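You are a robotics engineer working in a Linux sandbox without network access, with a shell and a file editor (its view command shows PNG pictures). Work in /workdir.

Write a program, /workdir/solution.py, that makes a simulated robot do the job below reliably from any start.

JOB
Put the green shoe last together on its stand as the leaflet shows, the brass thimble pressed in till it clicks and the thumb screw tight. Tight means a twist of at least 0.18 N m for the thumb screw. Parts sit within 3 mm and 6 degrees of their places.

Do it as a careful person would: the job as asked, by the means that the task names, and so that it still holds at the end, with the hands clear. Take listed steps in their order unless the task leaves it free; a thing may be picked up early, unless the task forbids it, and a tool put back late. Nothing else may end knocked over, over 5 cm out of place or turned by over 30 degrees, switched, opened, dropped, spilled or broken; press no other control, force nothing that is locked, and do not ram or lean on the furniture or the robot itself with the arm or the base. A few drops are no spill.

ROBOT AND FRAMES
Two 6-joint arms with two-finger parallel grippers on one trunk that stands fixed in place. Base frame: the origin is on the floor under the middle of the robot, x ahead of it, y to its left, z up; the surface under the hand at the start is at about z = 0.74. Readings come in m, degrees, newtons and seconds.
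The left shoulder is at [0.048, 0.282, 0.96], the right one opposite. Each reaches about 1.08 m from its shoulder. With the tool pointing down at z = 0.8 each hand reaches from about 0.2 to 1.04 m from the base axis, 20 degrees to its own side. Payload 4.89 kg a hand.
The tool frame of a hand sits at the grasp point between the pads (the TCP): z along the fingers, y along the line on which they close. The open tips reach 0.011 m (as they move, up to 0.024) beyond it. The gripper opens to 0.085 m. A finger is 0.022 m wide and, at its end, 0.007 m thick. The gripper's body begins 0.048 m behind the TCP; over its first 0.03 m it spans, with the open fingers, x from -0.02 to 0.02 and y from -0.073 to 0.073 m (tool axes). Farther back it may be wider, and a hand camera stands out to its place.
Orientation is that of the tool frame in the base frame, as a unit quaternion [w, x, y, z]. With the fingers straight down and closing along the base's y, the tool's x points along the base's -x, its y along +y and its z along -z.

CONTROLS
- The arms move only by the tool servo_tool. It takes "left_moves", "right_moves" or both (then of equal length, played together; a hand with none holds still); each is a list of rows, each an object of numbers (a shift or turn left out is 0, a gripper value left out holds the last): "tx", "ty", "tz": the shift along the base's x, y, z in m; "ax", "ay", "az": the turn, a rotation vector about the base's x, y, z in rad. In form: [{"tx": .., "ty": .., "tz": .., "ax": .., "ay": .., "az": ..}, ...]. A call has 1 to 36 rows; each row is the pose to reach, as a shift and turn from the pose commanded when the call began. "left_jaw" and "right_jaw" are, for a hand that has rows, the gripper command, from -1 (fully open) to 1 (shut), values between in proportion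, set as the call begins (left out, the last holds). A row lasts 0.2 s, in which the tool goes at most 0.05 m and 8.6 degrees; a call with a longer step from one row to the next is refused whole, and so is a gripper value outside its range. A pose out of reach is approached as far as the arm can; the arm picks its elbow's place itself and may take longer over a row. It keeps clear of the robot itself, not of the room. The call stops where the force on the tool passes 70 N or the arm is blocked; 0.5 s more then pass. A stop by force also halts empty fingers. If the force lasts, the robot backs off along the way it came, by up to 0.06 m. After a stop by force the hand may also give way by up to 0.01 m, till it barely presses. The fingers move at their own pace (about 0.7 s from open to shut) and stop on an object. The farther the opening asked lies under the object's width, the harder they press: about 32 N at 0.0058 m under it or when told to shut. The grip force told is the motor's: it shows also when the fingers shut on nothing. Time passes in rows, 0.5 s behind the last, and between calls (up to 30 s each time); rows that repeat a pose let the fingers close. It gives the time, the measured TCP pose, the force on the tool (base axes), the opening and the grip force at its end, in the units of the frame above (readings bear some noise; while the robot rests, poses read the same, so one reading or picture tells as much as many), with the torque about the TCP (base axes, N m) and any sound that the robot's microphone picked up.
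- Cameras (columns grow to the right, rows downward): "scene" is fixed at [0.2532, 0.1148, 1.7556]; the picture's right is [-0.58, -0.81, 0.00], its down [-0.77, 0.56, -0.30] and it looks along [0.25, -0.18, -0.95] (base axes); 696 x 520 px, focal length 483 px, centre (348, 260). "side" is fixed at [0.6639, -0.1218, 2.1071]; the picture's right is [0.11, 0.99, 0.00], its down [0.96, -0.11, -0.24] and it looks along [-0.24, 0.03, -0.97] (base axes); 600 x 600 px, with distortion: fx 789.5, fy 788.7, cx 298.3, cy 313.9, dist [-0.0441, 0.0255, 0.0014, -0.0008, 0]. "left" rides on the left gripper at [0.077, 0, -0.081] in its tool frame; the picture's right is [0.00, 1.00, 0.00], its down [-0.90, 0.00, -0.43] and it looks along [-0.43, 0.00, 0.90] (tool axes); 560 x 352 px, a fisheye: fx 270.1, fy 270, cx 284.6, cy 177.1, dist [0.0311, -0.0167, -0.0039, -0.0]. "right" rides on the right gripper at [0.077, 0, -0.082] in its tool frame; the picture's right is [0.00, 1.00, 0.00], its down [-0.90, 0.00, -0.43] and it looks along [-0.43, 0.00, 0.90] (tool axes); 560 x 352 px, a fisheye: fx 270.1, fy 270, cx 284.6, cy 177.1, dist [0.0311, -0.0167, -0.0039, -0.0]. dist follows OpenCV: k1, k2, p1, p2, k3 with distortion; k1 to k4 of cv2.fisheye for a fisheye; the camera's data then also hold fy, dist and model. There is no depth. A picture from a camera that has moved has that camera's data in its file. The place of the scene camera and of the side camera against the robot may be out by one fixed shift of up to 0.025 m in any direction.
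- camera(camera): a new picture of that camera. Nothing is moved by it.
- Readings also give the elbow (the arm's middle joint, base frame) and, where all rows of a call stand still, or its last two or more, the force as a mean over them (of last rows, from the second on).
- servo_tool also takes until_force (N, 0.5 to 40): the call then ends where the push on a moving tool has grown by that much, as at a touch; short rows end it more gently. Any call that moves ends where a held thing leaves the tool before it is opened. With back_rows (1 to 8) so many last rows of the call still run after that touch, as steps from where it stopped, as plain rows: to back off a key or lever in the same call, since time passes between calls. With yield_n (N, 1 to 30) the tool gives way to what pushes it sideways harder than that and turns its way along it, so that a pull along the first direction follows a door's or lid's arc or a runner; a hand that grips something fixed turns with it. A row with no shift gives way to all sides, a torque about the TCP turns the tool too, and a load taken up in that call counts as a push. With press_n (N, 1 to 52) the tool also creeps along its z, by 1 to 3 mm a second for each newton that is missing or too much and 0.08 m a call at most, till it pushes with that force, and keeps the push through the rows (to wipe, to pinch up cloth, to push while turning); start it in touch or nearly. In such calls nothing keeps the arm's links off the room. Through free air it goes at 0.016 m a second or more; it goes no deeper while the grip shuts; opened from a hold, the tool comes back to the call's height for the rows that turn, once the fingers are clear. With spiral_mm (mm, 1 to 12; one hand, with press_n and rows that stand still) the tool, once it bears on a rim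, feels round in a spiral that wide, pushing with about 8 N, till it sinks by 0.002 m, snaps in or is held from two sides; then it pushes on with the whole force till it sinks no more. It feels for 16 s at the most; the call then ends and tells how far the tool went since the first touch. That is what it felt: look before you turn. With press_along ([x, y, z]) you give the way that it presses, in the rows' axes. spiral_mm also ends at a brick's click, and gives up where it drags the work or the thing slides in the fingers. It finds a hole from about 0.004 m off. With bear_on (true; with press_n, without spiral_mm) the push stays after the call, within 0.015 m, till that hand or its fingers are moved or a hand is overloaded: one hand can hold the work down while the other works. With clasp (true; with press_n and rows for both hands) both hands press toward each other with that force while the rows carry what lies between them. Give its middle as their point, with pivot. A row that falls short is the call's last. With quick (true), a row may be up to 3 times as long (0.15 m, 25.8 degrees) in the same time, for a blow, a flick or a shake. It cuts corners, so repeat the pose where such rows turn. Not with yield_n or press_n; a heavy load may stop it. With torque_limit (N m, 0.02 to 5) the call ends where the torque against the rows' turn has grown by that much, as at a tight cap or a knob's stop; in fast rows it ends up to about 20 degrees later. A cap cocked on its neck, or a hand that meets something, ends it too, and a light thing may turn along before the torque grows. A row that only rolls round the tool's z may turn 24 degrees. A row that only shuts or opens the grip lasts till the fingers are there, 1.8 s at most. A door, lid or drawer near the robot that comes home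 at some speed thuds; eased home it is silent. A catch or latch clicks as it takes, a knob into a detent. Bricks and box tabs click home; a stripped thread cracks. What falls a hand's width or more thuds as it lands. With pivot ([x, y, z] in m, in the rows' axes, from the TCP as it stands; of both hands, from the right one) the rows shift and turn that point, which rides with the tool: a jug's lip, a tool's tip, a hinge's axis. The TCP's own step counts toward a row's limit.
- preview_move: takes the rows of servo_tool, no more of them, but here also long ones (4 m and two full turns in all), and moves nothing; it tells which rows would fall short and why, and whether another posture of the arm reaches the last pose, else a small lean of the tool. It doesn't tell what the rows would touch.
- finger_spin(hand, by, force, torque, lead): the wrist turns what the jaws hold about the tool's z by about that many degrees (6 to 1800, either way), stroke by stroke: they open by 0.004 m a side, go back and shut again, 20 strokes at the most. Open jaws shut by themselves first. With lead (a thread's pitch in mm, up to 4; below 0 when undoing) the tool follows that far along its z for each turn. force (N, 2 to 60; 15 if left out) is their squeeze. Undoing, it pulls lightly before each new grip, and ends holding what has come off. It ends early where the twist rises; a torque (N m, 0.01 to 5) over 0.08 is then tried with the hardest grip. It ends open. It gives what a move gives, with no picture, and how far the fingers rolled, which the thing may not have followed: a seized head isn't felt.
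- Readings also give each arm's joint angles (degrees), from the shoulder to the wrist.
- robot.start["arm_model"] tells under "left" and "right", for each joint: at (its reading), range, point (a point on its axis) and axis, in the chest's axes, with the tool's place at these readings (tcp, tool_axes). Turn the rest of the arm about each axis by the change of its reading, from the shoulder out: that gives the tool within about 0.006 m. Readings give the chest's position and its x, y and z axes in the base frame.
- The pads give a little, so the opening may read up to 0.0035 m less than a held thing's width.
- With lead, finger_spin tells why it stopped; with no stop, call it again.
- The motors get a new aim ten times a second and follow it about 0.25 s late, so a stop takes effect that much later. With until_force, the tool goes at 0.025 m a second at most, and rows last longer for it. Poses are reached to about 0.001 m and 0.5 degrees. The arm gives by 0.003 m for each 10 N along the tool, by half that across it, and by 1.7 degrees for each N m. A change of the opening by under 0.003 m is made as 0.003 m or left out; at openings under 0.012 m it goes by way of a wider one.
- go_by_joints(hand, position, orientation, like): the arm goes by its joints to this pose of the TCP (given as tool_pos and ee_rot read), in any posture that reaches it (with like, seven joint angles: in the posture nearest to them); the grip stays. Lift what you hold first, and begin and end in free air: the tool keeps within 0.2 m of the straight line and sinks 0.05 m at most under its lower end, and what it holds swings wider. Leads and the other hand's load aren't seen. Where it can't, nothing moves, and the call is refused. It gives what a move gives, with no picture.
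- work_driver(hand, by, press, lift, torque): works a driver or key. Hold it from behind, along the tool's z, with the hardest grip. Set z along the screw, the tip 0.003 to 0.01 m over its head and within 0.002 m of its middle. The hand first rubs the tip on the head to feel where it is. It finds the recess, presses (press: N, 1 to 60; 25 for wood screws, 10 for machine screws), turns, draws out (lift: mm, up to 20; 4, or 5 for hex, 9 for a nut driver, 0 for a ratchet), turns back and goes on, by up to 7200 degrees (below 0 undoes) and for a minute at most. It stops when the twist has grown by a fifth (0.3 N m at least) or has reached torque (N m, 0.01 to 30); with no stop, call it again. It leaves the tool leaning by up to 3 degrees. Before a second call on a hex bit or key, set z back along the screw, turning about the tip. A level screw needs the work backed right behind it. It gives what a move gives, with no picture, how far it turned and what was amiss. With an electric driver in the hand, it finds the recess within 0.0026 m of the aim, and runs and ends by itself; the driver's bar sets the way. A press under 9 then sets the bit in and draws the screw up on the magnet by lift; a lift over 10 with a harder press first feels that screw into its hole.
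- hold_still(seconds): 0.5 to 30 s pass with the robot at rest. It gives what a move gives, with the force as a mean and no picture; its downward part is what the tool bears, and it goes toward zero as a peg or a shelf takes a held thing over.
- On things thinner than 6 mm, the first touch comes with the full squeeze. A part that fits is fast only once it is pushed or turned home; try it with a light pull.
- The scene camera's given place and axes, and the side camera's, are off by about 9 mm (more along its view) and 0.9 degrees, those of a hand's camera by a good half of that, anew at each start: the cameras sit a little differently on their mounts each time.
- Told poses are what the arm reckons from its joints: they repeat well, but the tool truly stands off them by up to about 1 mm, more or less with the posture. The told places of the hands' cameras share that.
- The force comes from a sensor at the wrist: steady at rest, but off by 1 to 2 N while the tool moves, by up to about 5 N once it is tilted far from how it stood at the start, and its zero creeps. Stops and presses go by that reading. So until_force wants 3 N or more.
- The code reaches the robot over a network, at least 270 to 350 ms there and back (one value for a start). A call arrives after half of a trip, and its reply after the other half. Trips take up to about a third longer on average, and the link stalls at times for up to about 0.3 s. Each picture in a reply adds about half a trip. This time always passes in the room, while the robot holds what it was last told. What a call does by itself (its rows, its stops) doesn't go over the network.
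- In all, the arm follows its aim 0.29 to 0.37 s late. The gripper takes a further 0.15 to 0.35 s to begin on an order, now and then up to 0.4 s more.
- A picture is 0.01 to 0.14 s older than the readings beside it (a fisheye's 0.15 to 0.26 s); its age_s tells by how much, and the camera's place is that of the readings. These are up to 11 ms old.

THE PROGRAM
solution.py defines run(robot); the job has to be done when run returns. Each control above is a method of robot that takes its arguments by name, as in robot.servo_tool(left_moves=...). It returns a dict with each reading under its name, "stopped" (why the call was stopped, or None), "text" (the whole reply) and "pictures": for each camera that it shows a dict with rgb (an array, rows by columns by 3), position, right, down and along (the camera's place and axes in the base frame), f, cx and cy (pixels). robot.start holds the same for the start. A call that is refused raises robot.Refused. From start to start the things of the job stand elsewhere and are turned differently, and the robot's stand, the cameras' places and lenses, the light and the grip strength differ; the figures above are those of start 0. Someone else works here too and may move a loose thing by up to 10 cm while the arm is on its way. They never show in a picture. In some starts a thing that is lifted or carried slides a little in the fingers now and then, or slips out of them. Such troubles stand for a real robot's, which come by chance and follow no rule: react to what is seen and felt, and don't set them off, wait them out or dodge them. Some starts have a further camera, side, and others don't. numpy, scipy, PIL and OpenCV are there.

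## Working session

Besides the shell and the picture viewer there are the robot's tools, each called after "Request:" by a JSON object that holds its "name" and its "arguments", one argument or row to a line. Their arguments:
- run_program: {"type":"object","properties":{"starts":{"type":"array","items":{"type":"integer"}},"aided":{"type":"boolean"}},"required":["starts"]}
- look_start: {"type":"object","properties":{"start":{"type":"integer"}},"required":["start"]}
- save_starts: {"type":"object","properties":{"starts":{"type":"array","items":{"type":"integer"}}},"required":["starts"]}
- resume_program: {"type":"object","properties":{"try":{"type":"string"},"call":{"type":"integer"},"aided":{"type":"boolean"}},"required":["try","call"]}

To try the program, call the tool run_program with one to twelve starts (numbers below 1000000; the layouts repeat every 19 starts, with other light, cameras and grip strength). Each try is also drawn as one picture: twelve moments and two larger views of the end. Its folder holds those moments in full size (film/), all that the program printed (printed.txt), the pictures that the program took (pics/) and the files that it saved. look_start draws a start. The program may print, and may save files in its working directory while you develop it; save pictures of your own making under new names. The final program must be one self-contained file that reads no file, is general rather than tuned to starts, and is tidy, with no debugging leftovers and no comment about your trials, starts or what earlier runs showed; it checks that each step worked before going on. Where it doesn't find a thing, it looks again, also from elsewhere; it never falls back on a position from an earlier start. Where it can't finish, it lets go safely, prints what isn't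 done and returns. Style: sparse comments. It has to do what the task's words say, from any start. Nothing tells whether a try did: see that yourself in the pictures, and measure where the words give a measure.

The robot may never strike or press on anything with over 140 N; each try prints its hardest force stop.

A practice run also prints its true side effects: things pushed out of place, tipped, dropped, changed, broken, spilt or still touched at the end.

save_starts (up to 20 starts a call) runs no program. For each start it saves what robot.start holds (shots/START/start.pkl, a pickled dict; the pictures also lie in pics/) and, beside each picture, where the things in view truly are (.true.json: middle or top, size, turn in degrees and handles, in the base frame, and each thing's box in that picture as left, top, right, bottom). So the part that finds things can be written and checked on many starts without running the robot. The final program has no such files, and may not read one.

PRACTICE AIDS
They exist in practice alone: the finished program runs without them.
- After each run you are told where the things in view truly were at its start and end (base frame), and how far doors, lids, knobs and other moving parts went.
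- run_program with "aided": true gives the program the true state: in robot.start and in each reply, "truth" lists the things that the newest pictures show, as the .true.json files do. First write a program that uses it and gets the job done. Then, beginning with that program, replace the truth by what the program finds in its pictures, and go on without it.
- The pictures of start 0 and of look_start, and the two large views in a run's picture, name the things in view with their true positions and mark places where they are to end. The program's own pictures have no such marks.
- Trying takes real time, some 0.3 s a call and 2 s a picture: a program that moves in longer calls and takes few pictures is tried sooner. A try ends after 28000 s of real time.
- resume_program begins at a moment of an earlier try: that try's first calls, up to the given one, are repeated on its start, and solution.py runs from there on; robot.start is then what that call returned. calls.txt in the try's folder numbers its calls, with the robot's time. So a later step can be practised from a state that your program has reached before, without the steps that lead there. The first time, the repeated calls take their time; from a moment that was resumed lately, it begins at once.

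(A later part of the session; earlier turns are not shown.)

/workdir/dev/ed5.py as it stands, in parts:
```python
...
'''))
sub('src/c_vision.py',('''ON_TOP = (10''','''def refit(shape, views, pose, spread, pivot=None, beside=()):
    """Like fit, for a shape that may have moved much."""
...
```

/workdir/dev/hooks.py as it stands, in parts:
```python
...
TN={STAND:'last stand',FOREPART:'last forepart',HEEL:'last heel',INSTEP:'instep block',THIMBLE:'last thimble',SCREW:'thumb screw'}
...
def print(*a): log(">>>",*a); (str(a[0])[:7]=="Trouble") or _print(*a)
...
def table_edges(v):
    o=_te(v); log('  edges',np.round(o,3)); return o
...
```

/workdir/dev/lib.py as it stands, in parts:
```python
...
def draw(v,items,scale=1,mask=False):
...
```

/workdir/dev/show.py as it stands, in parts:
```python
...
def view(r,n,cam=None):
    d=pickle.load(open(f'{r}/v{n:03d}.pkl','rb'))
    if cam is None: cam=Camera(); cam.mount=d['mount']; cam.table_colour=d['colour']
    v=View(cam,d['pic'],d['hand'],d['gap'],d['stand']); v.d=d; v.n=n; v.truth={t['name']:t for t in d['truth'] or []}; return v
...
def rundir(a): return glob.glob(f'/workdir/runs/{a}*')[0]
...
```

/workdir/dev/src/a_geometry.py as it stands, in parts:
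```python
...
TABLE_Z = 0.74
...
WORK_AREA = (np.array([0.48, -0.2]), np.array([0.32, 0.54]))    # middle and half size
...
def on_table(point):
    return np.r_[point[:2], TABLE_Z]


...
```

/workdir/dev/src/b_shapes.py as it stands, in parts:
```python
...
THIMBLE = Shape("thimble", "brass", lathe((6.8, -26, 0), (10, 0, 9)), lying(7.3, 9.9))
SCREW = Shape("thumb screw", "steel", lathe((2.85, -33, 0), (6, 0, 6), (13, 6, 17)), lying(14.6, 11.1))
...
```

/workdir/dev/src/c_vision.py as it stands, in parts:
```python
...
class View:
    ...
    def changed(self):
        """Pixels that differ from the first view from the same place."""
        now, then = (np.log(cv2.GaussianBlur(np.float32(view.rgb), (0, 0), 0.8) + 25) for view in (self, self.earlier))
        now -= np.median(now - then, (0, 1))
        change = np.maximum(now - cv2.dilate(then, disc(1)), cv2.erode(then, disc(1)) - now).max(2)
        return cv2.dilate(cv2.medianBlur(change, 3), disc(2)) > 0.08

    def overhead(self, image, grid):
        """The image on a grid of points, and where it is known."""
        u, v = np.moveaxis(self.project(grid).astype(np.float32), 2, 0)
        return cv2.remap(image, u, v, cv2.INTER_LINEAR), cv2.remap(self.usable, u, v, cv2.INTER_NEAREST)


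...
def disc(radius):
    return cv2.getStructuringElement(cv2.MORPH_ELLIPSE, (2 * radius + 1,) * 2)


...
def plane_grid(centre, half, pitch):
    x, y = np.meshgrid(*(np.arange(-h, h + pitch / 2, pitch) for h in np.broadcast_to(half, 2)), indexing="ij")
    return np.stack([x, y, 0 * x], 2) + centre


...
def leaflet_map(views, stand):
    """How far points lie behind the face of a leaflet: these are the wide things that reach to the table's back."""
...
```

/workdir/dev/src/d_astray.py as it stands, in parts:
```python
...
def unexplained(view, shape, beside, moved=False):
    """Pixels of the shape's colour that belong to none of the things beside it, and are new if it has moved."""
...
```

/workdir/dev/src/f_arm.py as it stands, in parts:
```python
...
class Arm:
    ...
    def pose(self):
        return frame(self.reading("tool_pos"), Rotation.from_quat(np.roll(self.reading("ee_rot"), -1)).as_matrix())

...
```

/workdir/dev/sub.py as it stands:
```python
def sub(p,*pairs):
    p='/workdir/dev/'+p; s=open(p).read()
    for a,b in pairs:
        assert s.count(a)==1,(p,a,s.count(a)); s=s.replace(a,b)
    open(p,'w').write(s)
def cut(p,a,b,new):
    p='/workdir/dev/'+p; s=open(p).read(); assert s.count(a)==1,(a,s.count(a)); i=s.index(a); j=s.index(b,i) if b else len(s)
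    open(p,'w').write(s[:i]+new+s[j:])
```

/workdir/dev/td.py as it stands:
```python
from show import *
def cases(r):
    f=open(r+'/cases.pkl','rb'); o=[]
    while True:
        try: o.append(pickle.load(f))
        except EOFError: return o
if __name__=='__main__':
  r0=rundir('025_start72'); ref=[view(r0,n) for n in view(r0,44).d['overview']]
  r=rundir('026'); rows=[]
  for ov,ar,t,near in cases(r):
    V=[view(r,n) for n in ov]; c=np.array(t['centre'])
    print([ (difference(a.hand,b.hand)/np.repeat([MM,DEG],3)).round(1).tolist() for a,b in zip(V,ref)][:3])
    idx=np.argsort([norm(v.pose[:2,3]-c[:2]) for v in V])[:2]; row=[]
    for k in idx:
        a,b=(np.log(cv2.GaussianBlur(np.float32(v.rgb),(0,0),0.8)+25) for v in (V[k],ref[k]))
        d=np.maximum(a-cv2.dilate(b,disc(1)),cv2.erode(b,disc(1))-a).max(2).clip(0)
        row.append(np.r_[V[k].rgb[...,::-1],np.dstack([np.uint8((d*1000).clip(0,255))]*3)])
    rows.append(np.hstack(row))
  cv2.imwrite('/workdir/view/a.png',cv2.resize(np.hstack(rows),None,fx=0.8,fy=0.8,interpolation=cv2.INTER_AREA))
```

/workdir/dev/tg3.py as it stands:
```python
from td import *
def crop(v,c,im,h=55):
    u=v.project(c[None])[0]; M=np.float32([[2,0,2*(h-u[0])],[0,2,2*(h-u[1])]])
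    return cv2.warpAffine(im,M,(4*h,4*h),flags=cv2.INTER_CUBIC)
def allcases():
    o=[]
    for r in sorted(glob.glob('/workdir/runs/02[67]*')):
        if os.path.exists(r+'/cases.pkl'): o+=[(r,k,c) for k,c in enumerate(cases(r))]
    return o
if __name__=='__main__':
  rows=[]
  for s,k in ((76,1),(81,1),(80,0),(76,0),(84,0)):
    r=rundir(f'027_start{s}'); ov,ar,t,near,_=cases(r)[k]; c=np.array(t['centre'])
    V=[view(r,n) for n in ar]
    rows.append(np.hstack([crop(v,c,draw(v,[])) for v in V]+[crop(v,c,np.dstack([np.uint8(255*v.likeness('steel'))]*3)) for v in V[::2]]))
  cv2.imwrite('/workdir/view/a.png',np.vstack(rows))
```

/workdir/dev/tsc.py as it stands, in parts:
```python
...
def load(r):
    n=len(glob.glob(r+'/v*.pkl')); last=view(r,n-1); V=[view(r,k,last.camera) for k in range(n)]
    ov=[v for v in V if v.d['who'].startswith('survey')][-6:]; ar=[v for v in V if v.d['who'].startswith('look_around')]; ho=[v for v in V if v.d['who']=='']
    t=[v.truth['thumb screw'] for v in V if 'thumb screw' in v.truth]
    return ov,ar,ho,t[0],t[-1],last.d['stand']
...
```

```bash
cd /workdir/runs; grep -A22 "identify thumb" 032_start86/log.txt | grep -v "fit " | cut -c1-260; echo; grep -A32 "identify thumb screw sure=0.84" 032_start89/log.txt | grep -v -E "fit |look " | cut -c1-160; echo;  grep -A9 "identify thimble sure=0.97" 032_start90/log.txt | cut -c1-250
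```

```text
  identify thumb screw sure=1.00 middle [483.1 -40.2 811.5] tilt 0 views [102, 103, 104, 105, 106] TRUE [0.484, -0.041, 0.815] tilt 0
  802s head_height<g [4] ok=False off=[-0.1 -0.1 17.2] z=0.8643 F=[-0.5, 0.0, 0.6] gap=0.0 
  head_height -> 0.0212
  810s close_on<tighten_screw [] ok=True off=[ 0.1 -0.1  0.2] z=0.8535 F=[-0.4, -0.3, 0.1] gap=0.0259 
  876s spin [0.4843, -0.0401, 0.8518] fingers rolled: 1020.0 strokes: 7
  942s spin [0.4836, -0.0387, 0.8562] fingers rolled: 900.0 strokes: 6
  970s spin [0.4833, -0.039, 0.859] fingers rolled: 27.0 strokes: 1 stopped: the grip shut on nothing
  973s spin [0.4833, -0.039, 0.859] fingers rolled: 0.0 strokes: 0 stopped: the jaws are shut, and hold nothing
  975s spin [0.4833, -0.039, 0.859] fingers rolled: 0.0 strokes: 0 stopped: the jaws are shut, and hold nothing
  978s spin [0.4833, -0.039, 0.859] fingers rolled: 0.0 strokes: 0 stopped: the jaws are shut, and hold nothing
>>> Trouble: the thumb screw doesn't get tight
  1029s head_height<g [4] ok=False off=[ 0.2  0.1 11.9] z=0.8590 F=[-0.1, -0.3, 0.6] gap=0.0 
  head_height -> 0.0159
  1036s close_on<tighten_screw [] ok=True off=[0.  0.2 0.1] z=0.8472 F=[-0.1, 1.0, 0.1] gap=0.0252 
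  1064s spin [0.4848, -0.0409, 0.8475] fingers rolled: 247.0 strokes: 4 stopped: the twist at the wrist rose to the torque asked for
  1068s travel<head_height [] ok=True off=[ 0.5  0.1 -0.4] z=0.8891 F=[0.1, -0.3, -1.1] gap=0.0 
  1073s head_height<g [4] ok=False off=[-0.2  0.  11.1] z=0.8582 F=[-0.9, 0.2, -0.2] gap=0.0 
  head_height -> 0.0151

  identify thumb screw sure=0.84 middle [ 434.2 -136.   765. ] tilt 180 views [105, 106, 107, 108, 109] TRUE [0.435, -0.134, 0.765] tilt 180
  crowding 205.7 yaw 20
  lane from [ 434. -136.] to [ 432. -172.] yaw -90 room 0.067 hands 748 0.2s
  grasps thumb screw n=567 0.3s [(67, 20, 45, 12), (70, 20, 45, 8), (73, 20, 45, 6), (74, 20, 45, 6)]
  904s close_on<lay_out [] ok=True off=[ 0.   0.  -0.1] z=0.7819 F=[0.3, 1.0, -0.3] gap=0.0056 
  913s put_down<lay_out [4] ok=False off=[-0.1 -0.3  3.1] z=0.7838 F=[-0.1, 0.3, -0.2] gap=0.0056 
  locate thumb screw sure=0.55 at [ 451.4 -175.1  740. ] yaw -162.9 moved 20
  locate thumb screw sure=0.63 at [ 451.8 -174.8  740. ] yaw -163.3 moved 1
  lane from [ 452. -175.] to [ 412. -232.] yaw -55 room 0.091 hands 654 0.2s
  grasps thumb screw n=567 0.3s [(-5, 17, 0, 26), (-5, -3, 0, 28), (-3, 17, 0, 26), (-2, -3, 0, 28)]
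  952s close_on<lay_out [] ok=True off=[ 0.  -0.1  0.2] z=0.7671 F=[0.6, -0.2, -0.1] gap=0.0252 
  962s put_down<lay_out [4] ok=False off=[-0.3 -0.3  2. ] z=0.7671 F=[0.6, -0.3, -0.8] gap=0.0252 
  locate thumb screw sure=0.47 at [ 411.5 -231.3  740. ] yaw -60.6 moved 1
  crowding 0.0 yaw -61
  lane from [ 411. -231.] to [ 372. -232.] yaw -55 room 0.103 hands 654 0.2s
  grasps thumb screw n=756 0.4s [(-5, -61, 0, 26), (-5, 119, 0, 26), (-5, -81, 0, 28), (-5, 99, 0, 28)]
  991s close_on<lay_out [] ok=True off=[0.1 0.  0.1] z=0.7671 F=[-0.1, 0.3, 0.1] gap=0.0248 
  998s put_down<lay_out [4] ok=False off=[0.2 0.1 2. ] z=0.7672 F=[0.0, -0.3, -0.8] gap=0.0248 
  locate thumb screw sure=0.49 at [ 371.2 -231.9  740. ] yaw -57.1 moved 1
  crowding 0.0 yaw -57
  lane from [ 371. -232.] to [ 372. -232.] yaw -55 room 0.103 hands 654 0.2s
  grasps thumb screw n=756 0.5s [(-5, 123, 0, 26), (-5, -57, 0, 26), (-5, 103, 0, 28), (-5, -77, 0, 28)]
  1032s close_on<lay_out [] ok=True off=[0. 0. 0.] z=0.7673 F=[-0.5, 0.9, 0.0] gap=0.0252 
  1040s put_down<lay_out [4] ok=False off=[ 0.  -0.   1.6] z=0.7671 F=[-0.5, 0.2, -0.1] gap=0.0252 

  identify thimble sure=0.97 middle [498.  -20.  777.2] tilt 3 views [74, 75, 76, 77, 78] TRUE [0.498, -0.021, 0.776] tilt 1
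  crowding 231.8 yaw 170
  lane from [498. -20.] to [412.  88.] yaw 125 room 0.067 hands 645 0.2s
  grasps thimble n=699 0.4s [(35, -10, 30, 20), (35, 170, 45, 20), (36, -10, 45, 20), (42, 170, 15, 20)]
  532s close_on<lay_out [] ok=True off=[0. 0. 0.] z=0.8034 F=[-0.5, 0.4, 1.4] gap=0.0208 
  545s put_down<lay_out [4] ok=False off=[-0.2  0.5  2.9] z=0.7682 F=[-0.6, 2.2, 2.2] gap=0.0208 
  549s let_go<put_down [] ok=True off=[ 12.4 -19.1 -15.5] z=0.7725 F=[-0.8, 2.1, 0.9] gap=0.0336 right hand out of reach, approached as far as the arm can: row 1 (row 1: the arm would meet the other arm; short by 0.004 m and 0.0 degrees) 
  550s let_go<put_down [] ok=True off=[ 11.8 -18.5 -15. ] z=0.7730 F=[-0.5, 1.7, 1.0] gap=0.0336 right hand out of reach, approached as far as the arm can: row 1 (row 1: the arm would meet the other arm; short by 0.008 m and 0.0 degrees) 
>>> Trouble: the hand can't reach its aim
  551s rise<free_hand [] ok=True off=[   0.1   -0.1 -110.4] z=0.7728 F=[-0.7, 1.7, 1.3] gap=0.0336 right hand out of reach, approached as far as the arm can: row 1 (row 1: the arm would meet the other arm; short by 0.014 m and 0.0 degrees) 
```

```bash
cd /workdir/runs; grep -h " spin" 025_start6*/log.txt 032_start{88,89,90,91}/log.txt | cut -c1-110; cd ../dev; cat > th.py <<'E'
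from tg3 import *
def scored(shape,views,near,beside):
    pitch,size=0.004,np.ptp(shape.skin,axis=0).min()
    masks=[np.float32(unexplained(v,shape,beside,True)) for v in views]; layers=[]; heights=TABLE_Z+np.arange(0.01,0.11,0.008)
    for z in heights:
        grid=plane_grid((*WORK_AREA[0],z),WORK_AREA[1],pitch)
        like,known=np.sum([v.overhead(m,grid) for v,m in zip(views,masks)],0)
        layers.append(cv2.GaussianBlur((like/np.maximum(known,3))**2,(0,0),size/pitch/3))
    score=np.max(layers,0); peaks=np.argwhere((score>=cv2.dilate(score,disc(8)))&(score>0.003))
    return [(score[i,j],np.r_[grid[i,j,:2],heights[np.argmax(layers,0)[i,j]]]) for i,j in sorted(peaks,key=lambda p:-score[tuple(p)])]
for r in sorted(glob.glob('/workdir/runs/027*')+glob.glob('/workdir/runs/032*')):
    N=len(glob.glob(r+'/v*.pkl')); D=[pickle.load(open(f'{r}/v{n:03d}.pkl','rb'))['who'] for n in range(N)]; last=None
    for n in range(14,N):
        if D[n].startswith('survey<work') and not D[n-1].startswith('survey'):
            m=n
            while m<N and D[m].startswith('survey'): m+=1
            v0=view(r,n); cam=v0.camera; d=v0.d
            if 'instep block' not in d['placed'] or 'thumb screw' in d['placed'] or m-n not in (6,7): continue
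            shape=SCREW if 'thimble' in d['placed'] else THIMBLE
            O=[view(r,k,cam) for k in range(n,m)]; t=[v.truth[TN[shape]] for v in O if TN[shape] in v.truth]
            if not t or (last and t[0]['centre']==last[0] and last[1]>=2): continue
            last=(t[0]['centre'],last[1]+1 if last and last[0]==t[0]['centre'] else 1)
            for k,v in enumerate(O): v.earlier=view(r,k+(0 if m-n==7 else 7),cam)
            lf=leaflet_map([v.earlier for v in O],d['stand']); fr,wl=table_edges(O); tc=np.array(t[0]['centre'])
            P=[(s,p) for s,p in scored(shape,O,tc,[(SH[a],p) for a,p in d['placed'].items()]) if min(-lf(on_table(p)),p[0]-fr,p[1]-wl)>-0.005]
            print(r[-11:],n,shape.name[:7],(tc*1e3).round().astype(int),' '.join(f"{s:.2f}{'*' if norm((p-tc)[:2])<0.03 else ''}"+('' if norm((p-tc)[:2])<0.03 or s<0.05 else f"({p[0]*100:.0f},{p[1]*100:.0f},{p[2]*100:.0f})") for s,p in P[:4]))
E
python th.py
```

```text
  591s spin [0.5584, -0.0597, 0.8503] fingers rolled: 1030.0 strokes: 7
  656s spin [0.5598, -0.0593, 0.848] fingers rolled: 900.0 strokes: 6
  692s spin [0.5594, -0.0579, 0.8483] fingers rolled: 255.0 strokes: 4 stopped: the twist at the wrist rose to
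  707s spin [0.5467, -0.0376, 0.8511] fingers rolled: 1030.0 strokes: 7
  770s spin [0.5467, -0.038, 0.85] fingers rolled: 900.0 strokes: 6
  807s spin [0.5454, -0.0378, 0.8512] fingers rolled: 252.0 strokes: 4 stopped: the twist at the wrist rose to
  527s spin [0.5024, 0.0011, 0.8499] fingers rolled: 1020.0 strokes: 7
  590s spin [0.5025, 0.0013, 0.85] fingers rolled: 900.0 strokes: 6
  626s spin [0.5043, 0.0019, 0.8504] fingers rolled: 256.0 strokes: 4 stopped: the twist at the wrist rose to 
  617s spin [0.4829, -0.0422, 0.8512] fingers rolled: 1020.0 strokes: 7
  682s spin [0.4833, -0.0428, 0.8506] fingers rolled: 900.0 strokes: 6
  718s spin [0.4838, -0.0443, 0.8509] fingers rolled: 254.0 strokes: 4 stopped: the twist at the wrist rose to
  588s spin [0.4968, -0.1054, 0.8503] fingers rolled: 1030.0 strokes: 7
  654s spin [0.4974, -0.1061, 0.8487] fingers rolled: 900.0 strokes: 6
  691s spin [0.4979, -0.1061, 0.8487] fingers rolled: 258.0 strokes: 4 stopped: the twist at the wrist rose to
  1192s spin [0.5003, -0.1046, 0.8502] fingers rolled: 1030.0 strokes: 7
  1259s spin [0.5009, -0.1046, 0.8487] fingers rolled: 900.0 strokes: 6
  1296s spin [0.501, -0.1058, 0.8487] fingers rolled: 251.0 strokes: 4 stopped: the twist at the wrist rose to
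  1422s spin [0.5555, -0.099, 0.8519] fingers rolled: 1030.0 strokes: 7
  1487s spin [0.5546, -0.0995, 0.8532] fingers rolled: 900.0 strokes: 6
  1524s spin [0.554, -0.0989, 0.854] fingers rolled: 254.0 strokes: 4 stopped: the twist at the wrist rose to 
  1088s spin [0.5275, -0.0531, 0.85] fingers rolled: 1030.0 strokes: 7
  1151s spin [0.5277, -0.0542, 0.8468] fingers rolled: 900.0 strokes: 6
  1187s spin [0.5287, -0.0543, 0.8469] fingers rolled: 259.0 strokes: 4 stopped: the twist at the wrist rose t
  920s spin [0.5368, -0.063, 0.8507] fingers rolled: 1030.0 strokes: 7
  984s spin [0.5346, -0.0628, 0.849] fingers rolled: 900.0 strokes: 6
  1020s spin [0.5335, -0.0624, 0.8489] fingers rolled: 258.0 strokes: 4 stopped: the twist at the wrist rose t
027_start76 59 thumb s [435  10 765] 0.67* 0.08(48,34,81) 0.03 0.03
027_start76 85 thumb s [511  19 767] 0.12* 0.07(53,26,85) 0.06(69,15,77) 0.06(56,32,80)
027_start76 113 thumb s [511  19 767] 0.18(48,34,81) 0.14* 0.05(62,34,85) 0.05
027_start78 65 thimble [322  57 749] 0.58*
027_start78 91 thumb s [388 -80 765] 0.69* 0.17(52,28,77) 0.06(61,34,85) 0.06(45,28,75)
027_start78 122 thumb s [ 319 -211  753] 0.48* 0.07(45,34,77) 0.06(48,28,75) 0.04
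027_start78 152 thumb s [ 321 -193  749] 0.44* 0.01 0.01 0.00
027_start80 106 thumb s [411 -78 749] 0.18* 0.07(68,34,80) 0.06(49,27,76) 0.04
027_start80 134 thumb s [411 -78 749] 0.16* 0.04 0.04 0.02
027_start81 84 thumb s [432 -20 765] 0.67* 0.13(57,34,77) 0.06(47,34,81) 0.06(50,28,75)
027_start81 112 thumb s [573  29 767] 0.16* 0.07(57,34,77) 0.06(40,34,75) 0.02
027_start81 120 thumb s [573  29 767] 0.22* 0.14(58,28,76) 0.14(49,34,81) 0.09(68,34,79)
027_start81 161 thumb s [573  30 767] 0.13* 0.11(52,28,75) 0.05(60,27,76) 0.05
027_start81 174 thumb s [573  31 767] 0.19* 0.08(62,34,85) 0.07(58,28,77) 0.04
027_start81 188 thumb s [572  31 767] 0.16* 0.07(52,28,75) 0.06(67,34,81) 0.06(59,28,75)
027_start81 201 thumb s [572  31 767] 0.20* 0.11(47,34,81) 0.06(57,28,77) 0.05(52,30,76)
027_start81 215 thumb s [583  36 767] 0.12* 0.11(57,33,80) 0.10(52,28,75) 0.08(51,34,77)
027_start81 228 thumb s [583  36 767] 0.12* 0.12(50,27,76) 0.11(51,30,76) 0.10(59,27,76)
027_start83 59 thumb s [306  46 765] 0.67* 0.10(63,34,79) 0.09(62,2,76) 0.04
027_start83 87 thumb s [349  54 749] 0.38* 0.09(45,34,77) 0.09(43,28,82) 0.07(54,34,83)
027_start83 102 thumb s [349  54 749] 0.34* 0.09(62,2,76) 0.01 0.01
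027_start84 60 thumb s [ 416 -581  745] 0.09(59,28,76) 0.08(62,34,85) 0.05 0.05
027_start84 89 thumb s [ 416 -581  745] 0.02 0.01 0.01 0.01
027_start85 57 thumb s [394  -3 749] 0.32* 0.04 0.03 0.02
027_start85 86 thumb s [394  -3 749] 0.29* 0.03 0.03 0.03
032_start86 51 thimble [379  94 749] 0.65* 0.04
032_start86 67 thimble [590 -62 750] 0.65*
032_start86 93 thumb s [484 -41 815] 0.14* 0.03 0.02 0.02
032_start87 53 thimble [589 -14 749] 0.55* 0.02
032_start87 71 thimble [281  33 749] 0.64*
032_start87 97 thumb s [ 621 -609  749] 0.03 0.03* 0.02 0.02
032_start87 121 thumb s [ 621 -609  749] 0.21(63,-5,75) 0.11(63,1,75) 0.07(54,22,76) 0.06(49,20,85)
032_start88 50 thimble [386  42 749] 0.63* 0.04
032_start88 66 thimble [624   4 758] 0.59* 0.06(57,3,84) 0.04 0.03
032_start88 90 thumb s [ 413 -176  765] 0.52* 0.06(71,26,79) 0.06(74,27,76) 0.05
032_start88 108 thumb s [ 443 -138  760] 0.34* 0.13(71,26,79) 0.09(52,28,76) 0.06(53,17,85)
032_start89 50 thimble [ 375 -132  749] 0.46* 0.03 0.01
032_start89 68 thimble [ 466 -228  749] 0.41* 0.02
032_start89 96 thumb s [ 435 -134  765] 0.59* 0.12(50,34,78) 0.06(69,34,81) 0.06(64,34,85)
032_start89 120 thumb s [ 373 -231  749] 0.39* 0.08(67,34,81) 0.04 0.03
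032_start89 137 thumb s [ 390 -156  749] 0.37* 0.06(48,34,81) 0.04 0.01
032_start90 48 thimble [409  26 749] 0.50* 0.03 0.01
032_start90 66 thimble [498 -21 776] 0.38*
032_start90 79 thimble [409  83 749] 0.65* 0.02
032_start90 106 thumb s [407  49 749] 0.32* 0.10(48,33,81) 0.07(57,28,77) 0.05(47,20,85)
032_start90 123 thumb s [526 -54 815] 0.09* 0.03 0.02 0.02
032_start91 51 thimble [445  -7 749] 0.64* 0.01
032_start91 69 thimble [ 399 -116  749] 0.52* 0.03 0.03
032_start91 95 thumb s [537 -64 815] 0.17* 0.01 0.01 0.01
```

```bash
cd /workdir/dev; cat > ti.py <<'E'
from tg3 import *
rows=[]
for r,n,m,c in ((rundir('032_start87'),97,7,(.621,-.609,.749)),(rundir('027_start84'),60,7,(.416,-.581,.745))):
    cam=view(r,n).camera; c=np.array(c); row=[]
    V=[view(r,k,cam) for k in range(n,n+m)]
    for k,v in enumerate(V): v.earlier=view(r,k+(0 if m==7 else 7),cam)
    for v in sorted(V,key=lambda v:norm(v.pose[:2,3]-c[:2]))[:3]:
        row+=[crop(v,c,draw(v,[],1,True)),crop(v,c,np.uint8(255*np.dstack([v.steel,v.changed*.5,v.steel])))]
    rows.append(np.hstack(row))
cv2.imwrite('/workdir/view/a.png',np.vstack(rows))
E
python ti.py
```

```text
(no output)
```

View /workdir/view/a.png

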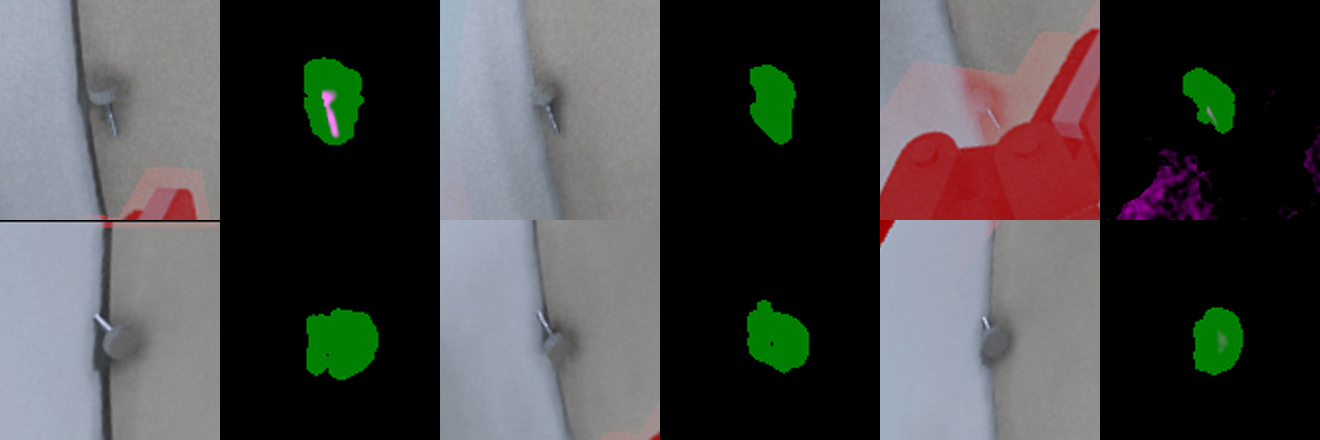

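```bash
cd /workdir/dev; python - <<'E'
from sub import *
sub('src/c_vision.py',("np.maximum(now - cv2.dilate(then, disc(1)), cv2.erode(then, disc(1)) - now).max(2)\n        return cv2.dilate(cv2.medianBlur(change, 3), disc(2)) > 0.08",
"np.maximum(now - cv2.dilate(then, disc(2)), cv2.erode(then, disc(2)) - now).max(2)\n        return cv2.dilate(cv2.medianBlur(change, 5), disc(3)) > 0.07"))
E
python th.py | grep "thumb s" | awk '{k=$1 $5 $6 $7} k!=p{print} {p=k}' | cut -c5-130
```

```text
start76 59 thumb s [435  10 765] 0.67*
start76 85 thumb s [511  19 767] 0.12* 0.04 0.03
start78 91 thumb s [388 -80 765] 0.69* 0.02 0.02 0.01
start78 122 thumb s [ 319 -211  753] 0.48*
start78 152 thumb s [ 321 -193  749] 0.44*
start80 106 thumb s [411 -78 749] 0.18* 0.04 0.02 0.01
start81 84 thumb s [432 -20 765] 0.67* 0.11(57,34,77) 0.04 0.03
start81 112 thumb s [573  29 767] 0.16* 0.10(57,34,77) 0.07(68,33,80) 0.00
start81 161 thumb s [573  30 767] 0.13* 0.01
start81 174 thumb s [573  31 767] 0.19* 0.08(62,34,85) 0.01 0.00
start81 188 thumb s [572  31 767] 0.16* 0.04 0.03 0.02
start81 215 thumb s [583  36 767] 0.12* 0.07(51,28,75) 0.02 0.02
start83 59 thumb s [306  46 765] 0.67* 0.04 0.04 0.03
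start83 87 thumb s [349  54 749] 0.38* 0.03 0.01 0.00
start84 60 thumb s [ 416 -581  745] 0.07(62,34,85) 0.04 0.02 0.01
start85 57 thumb s [394  -3 749] 0.32* 0.01 0.01 0.01
start86 93 thumb s [484 -41 815] 0.13* 0.02 0.02 0.01
start87 97 thumb s [ 621 -609  749] 0.03*
start88 90 thumb s [ 413 -176  765] 0.52* 0.02
start88 108 thumb s [ 443 -138  760] 0.34*
start89 96 thumb s [ 435 -134  765] 0.59* 0.02 0.01 0.01
start89 120 thumb s [ 373 -231  749] 0.40* 0.02
start89 137 thumb s [ 390 -156  749] 0.37* 0.04 0.01 0.01
start90 106 thumb s [407  49 749] 0.32* 0.12(64,0,76) 0.02 0.01
start90 123 thumb s [526 -54 815] 0.10* 0.03 0.02 0.01
start91 95 thumb s [537 -64 815] 0.18* 0.01
```

```bash
cd /workdir/dev && wc -l src/*.py && cat mk.sh && cat src/a_geometry.py src/b_shapes.py
```

```text
  115 src/a_geometry.py
  117 src/b_shapes.py
  413 src/c_vision.py
  100 src/d_astray.py
  111 src/e_grasp.py
   96 src/f_arm.py
  591 src/g_job.py
 1543 total
#!/bin/bash
cd /workdir; cat dev/src/[a-z]_*.py "$@" > solution.py; python -m py_compile solution.py && wc -l solution.py
"""Puts the shoe last together on its stand with the right arm, guided by its hand camera.

Poses are 4x4 matrices in the base frame, in metres. The parts share the frame of the last:
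origin in the middle of the stand's top, y toward the toe, z up.
"""
from collections import namedtuple
from contextlib import suppress
from dataclasses import dataclass
from functools import cached_property, partial
from itertools import product

import cv2
import numpy as np
from numpy.linalg import inv, norm
from scipy.interpolate import CubicSpline
from scipy.ndimage import gaussian_filter1d, grey_closing, map_coordinates
from scipy.optimize import least_squares
from scipy.spatial.transform import Rotation

MM = 1e-3
DEG = np.pi / 180
TABLE_Z = 0.74
BLOCK_Z = 0.785
STAND_HEIGHT = 0.0195
LEAFLET_LEAN = 0.55
WORK_AREA = (np.array([0.48, -0.2]), np.array([0.32, 0.54]))    # middle and half size
UP = np.array([0.0, 0.0, 1.0])
SHOULDER = np.array([0.048, -0.282, 0.96])


# ---------------------------------------------------------------- poses

def frame(position=(0, 0, 0), rotation=np.eye(3)):
    pose = np.eye(4)
    pose[:3, :3], pose[:3, 3] = rotation, position
    return pose


def nudge(six):
    return frame(six[:3], Rotation.from_rotvec(six[3:]).as_matrix())


def difference(to, start):
    """Shift and rotation vector, in base axes, that lead from one pose to another."""
    turn = Rotation.from_matrix(to[:3, :3] @ start[:3, :3].T).as_rotvec()
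    return np.r_[to[:3, 3] - start[:3, 3], turn]


def about(axis, degrees):
    return frame(rotation=Rotation.from_euler(axis, degrees, degrees=True).as_matrix())


def level(position, yaw):
    return frame(position) @ about("z", yaw)


def raised(pose, height):
    return frame(height * UP) @ pose


def at_height(pose, z):
    return raised(pose, z - pose[2, 3])


def on_table(point):
    return np.r_[point[:2], TABLE_Z]


def carry(pose, points):
    return np.asarray(points) @ pose[:3, :3].T + pose[:3, 3]


def wrap(degrees):
    return (degrees + 180) % 360 - 180


def heading(vector):
    return np.arctan2(vector[1], vector[0]) / DEG


def tool(position, yaw=0.0, pitch=0.0):
    """Hand pointing down. At yaw 0 its camera is on the robot's side; pitch swings the tips away from it."""
    return level(position, yaw) @ about("y", 180 - pitch)


def tool_yaw(pose):
    return wrap(heading(pose[:3, 1]) - 90)


def bearing(pose):
    return heading(pose[:3, 3] - SHOULDER)


def wrist_turn(pose):
    """The right arm's last joint, which ends at 175 degrees either way."""
    return wrap(tool_yaw(pose) - bearing(pose))


def reach(gap):
    """How far the finger tips lie beyond the TCP."""
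    return 0.0238 - 0.055 * (1 - np.sqrt(1 - ((gap / 2 - 0.005) / 0.057) ** 2))


def box(*axes):
    return np.array(list(product(*axes)), float)


def finger_boxes(gap):
    tip, side = reach(gap), gap / 2
    finger = [box((-0.011, 0.011), (side, side + 0.008), (tip - 0.018, tip)),
              box((-0.011, 0.011), (side, side + 0.016), (tip - 0.038, tip - 0.018)),
              np.r_[box((-0.0195, 0.0195), (side + 0.002, side + 0.030), (tip - 0.040,)),
                    box((-0.0195, 0.0195), (0.004, 0.045 + 0.66 * side), (-0.075,))]]
    return np.array([piece * (1, sign, 1) for piece in finger for sign in (1, -1)])


# ---------------------------------------------------------------- shapes

# Cross sections of the last in mm: y, left, right, sole, crest, exponent of the superellipse.
SECTIONS = np.array([
    (-110, -2.0, 2.0, 0.3, 48.9, 1.83), (-109, -5.8, 5.6, 0, 53.4, 1.83), (-106.5, -11.3, 10.9, 0, 60.2, 1.84),
    (-102, -17.0, 16.6, 0, 64.3, 1.85), (-96, -22.3, 21.9, 0, 65.3, 1.86), (-88, -26.0, 25.6, 0, 66.0, 1.88),
    (-79, -28.6, 28.1, 0, 66.2, 1.91), (-68, -28.8, 28.7, 0, 66.3, 1.91), (-56, -27.8, 28.9, 0, 67.1, 1.89),
    (-43, -26.0, 29.0, 0, 67.6, 1.87), (-30, -22.7, 29.2, 0, 67.3, 1.86), (-21, -21.6, 29.5, 0, 66.1, 1.89),
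    (-12, -22.3, 30.6, 0, 65.5, 1.93), (-4, -23.6, 32.1, 0, 64.7, 1.97), (4, -25.5, 33.8, 0, 59.1, 2.03),
    (12, -28.9, 35.8, 0, 52.8, 2.12), (20, -33.9, 38.0, 0, 47.1, 2.21), (27, -38.0, 39.3, 0, 42.3, 2.29),
    (36, -41.0, 39.8, 0, 37.7, 2.35), (46, -43.0, 39.7, 0, 33.6, 2.41), (56, -43.6, 39.4, 0, 30.9, 2.47),
    (66, -42.9, 36.6, 0.3, 28.5, 2.53), (76, -41.6, 32.0, 0.9, 25.8, 2.62), (85, -38.9, 26.9, 1.7, 23.5, 2.69),
    (93, -34.8, 20.6, 2.8, 21.5, 2.76), (99, -29.8, 13.9, 4.1, 19.6, 2.81), (104, -23.7, 6.9, 5.1, 17.8, 2.85),
    (107.5, -18.1, 1.3, 5.8, 16.2, 2.88), (109.3, -13.4, -3.6, 6.7, 14.3, 2.89), (110, -10.3, -6.5, 7.8, 12.0, 2.9)])
DECK, TOP = 33.0, 59.6


def section(y, low, high):
    left, right, sole, crest, n = (np.interp(y, SECTIONS[:, 0], column) for column in SECTIONS.T[1:])
    low, high = max(low, sole), min(high, crest - 0.1)
    z = low + (high - low) * np.array([0, 0.06, 0.2, 0.38, 0.55, 0.7, 0.82, 0.91, 0.97, 1])
    half = (1 - ((z - sole) / (crest - sole)) ** n) ** (1 / n) * (right - left - 0.3) / 2
    return np.c_[(left + right) / 2 + np.r_[half, -half], np.full(2 * len(z), y), np.r_[z, z]] * MM


def loft(start, end, low=0.0, high=TOP):
    ys = [start, *(y for y in SECTIONS[:, 0] if start + 2 < y < end - 2 or 100 < abs(y) < 110 and start < y < end), end]
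    rings = [section(y, low, high) for y in ys]
    return np.array([np.r_[a, b] for a, b in zip(rings, rings[1:])])


def circle(radius, centre, count=20):
    angle = np.arange(count) * 2 * np.pi / count
    return (np.c_[radius * np.cos(angle), radius * np.sin(angle), 0 * angle] + centre) * MM


def lathe(*steps):
    return np.array([np.r_[circle(r, (0, 0, low)), circle(r, (0, 0, high))] for r, low, high in steps])


def lying(tilt, height):
    """Rest pose of a turned part, its head toward +x."""
    return frame((0, 0, height * MM)) @ about("y", 90 - tilt)


def white_line(count=200):
    """Points and tangents of the outline that is drawn on the stand."""
    knots = np.r_[SECTIONS[:, [2, 0]], SECTIONS[::-1][:, [1, 0]], SECTIONS[:1, [2, 0]]] * MM
    length = np.r_[0, np.cumsum(norm(np.diff(knots, axis=0), axis=1))]
    spline = CubicSpline(length, np.c_[knots, 0 * length], bc_type="periodic")
    at = np.arange(count) * length[-1] / count
    return spline(at), spline(at, 1)


@dataclass(frozen=True, eq=False)
class Shape:
    name: str
    colour: str
    pieces: np.ndarray      # convex pieces, as corner points
    lie: np.ndarray         # pose when it rests on a top at z = 0
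    holes: tuple = ()       # radius and centre in mm
    unsure: tuple = ()      # low and high corner in mm of a region where the pieces miss its outline

    @cached_property
    def body(self):
        """Points that fill it densely."""
        rings = np.linspace(self.pieces[:, :20], self.pieces[:, 20:], 7)
        return np.linspace(rings[..., :10, :], rings[..., 10:, :], 13).reshape(-1, 3)

    @cached_property
    def skin(self):
        """Points all over its sides, the most scattered ones first."""
        points = np.linspace(self.pieces[:, :20], self.pieces[:, 20:], 9).reshape(-1, 3)
        chosen, distance = [], norm(points - points.mean(0), axis=1)
        for _ in range(300):
            chosen.append(points[distance.argmax()])
            distance = np.minimum(distance, norm(points - chosen[-1], axis=1))
        return np.array(chosen)

    @cached_property
    def middle(self):
        return (self.pieces.min((0, 1)) + self.pieces.max((0, 1))) / 2

    @cached_property
    def rest(self):
        return frame(carry(self.lie, self.middle) * (-1, -1, 0)) @ self.lie

    def resting(self, position, yaw):
        return level(position, yaw) @ self.rest

    def spot(self, pose):
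        return on_table(carry(pose, self.middle))

    def yaw(self, pose):
        return heading(pose[:3, self.lie[0, :3].argmax()])


STAND = Shape("stand", "slate", box((-0.06, 0.06), (-0.13, 0.13), (-STAND_HEIGHT, 0))[None], frame(STAND_HEIGHT * UP))
FOREPART = Shape("forepart", "green", np.r_[loft(-30.2, 26.3, high=DECK), loft(26.3, 110)], frame(),
                 ((3.2, (2.8, -7.8, DECK)),), ((-12, -40, -1), (18, -27, 70)))
HEEL = Shape("heel", "green", loft(-110, -31.4), frame(),
             ((7.25, (-0.2, -68, TOP)),), ((-21, -40, -1), (21, 0, 45)))
INSTEP = Shape("instep block", "green", loft(-30.8, 25.7, low=DECK) + (0, 0.0008, 0), frame(-DECK * MM * UP),
               ((3.6, (2.8, -7.8, TOP)),))
THIMBLE = Shape("thimble", "brass", lathe((6.8, -26, 0), (10, 0, 9)), lying(7.3, 9.9))
SCREW = Shape("thumb screw", "steel", lathe((2.85, -33, 0), (6, 0, 6), (13, 6, 17)), lying(14.6, 11.1))
# The screw as it looks when it stands on its head, whose rim then mirrors the table.
UPENDED = Shape("thumb screw", "steel", lathe((2.85, -33, 0), (6, 0, 6), (13, 6, 7)), frame(0.017 * UP) @ about("y", 180))

STAND_PINS = lathe((4, 0, 16)) + np.array([[(-37, 13, 0)], [(40.5, 5.5, 0)], [(-45.5, 80, 0)], [(36.5, 80, 0)]]) * MM
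PLUGS = {FOREPART: INSTEP, HEEL: THIMBLE, INSTEP: SCREW}


def off_stand(stand, points):
    return (np.abs(carry(inv(stand), points)[..., :2]) - (0.06, 0.13)).max(-1)
```

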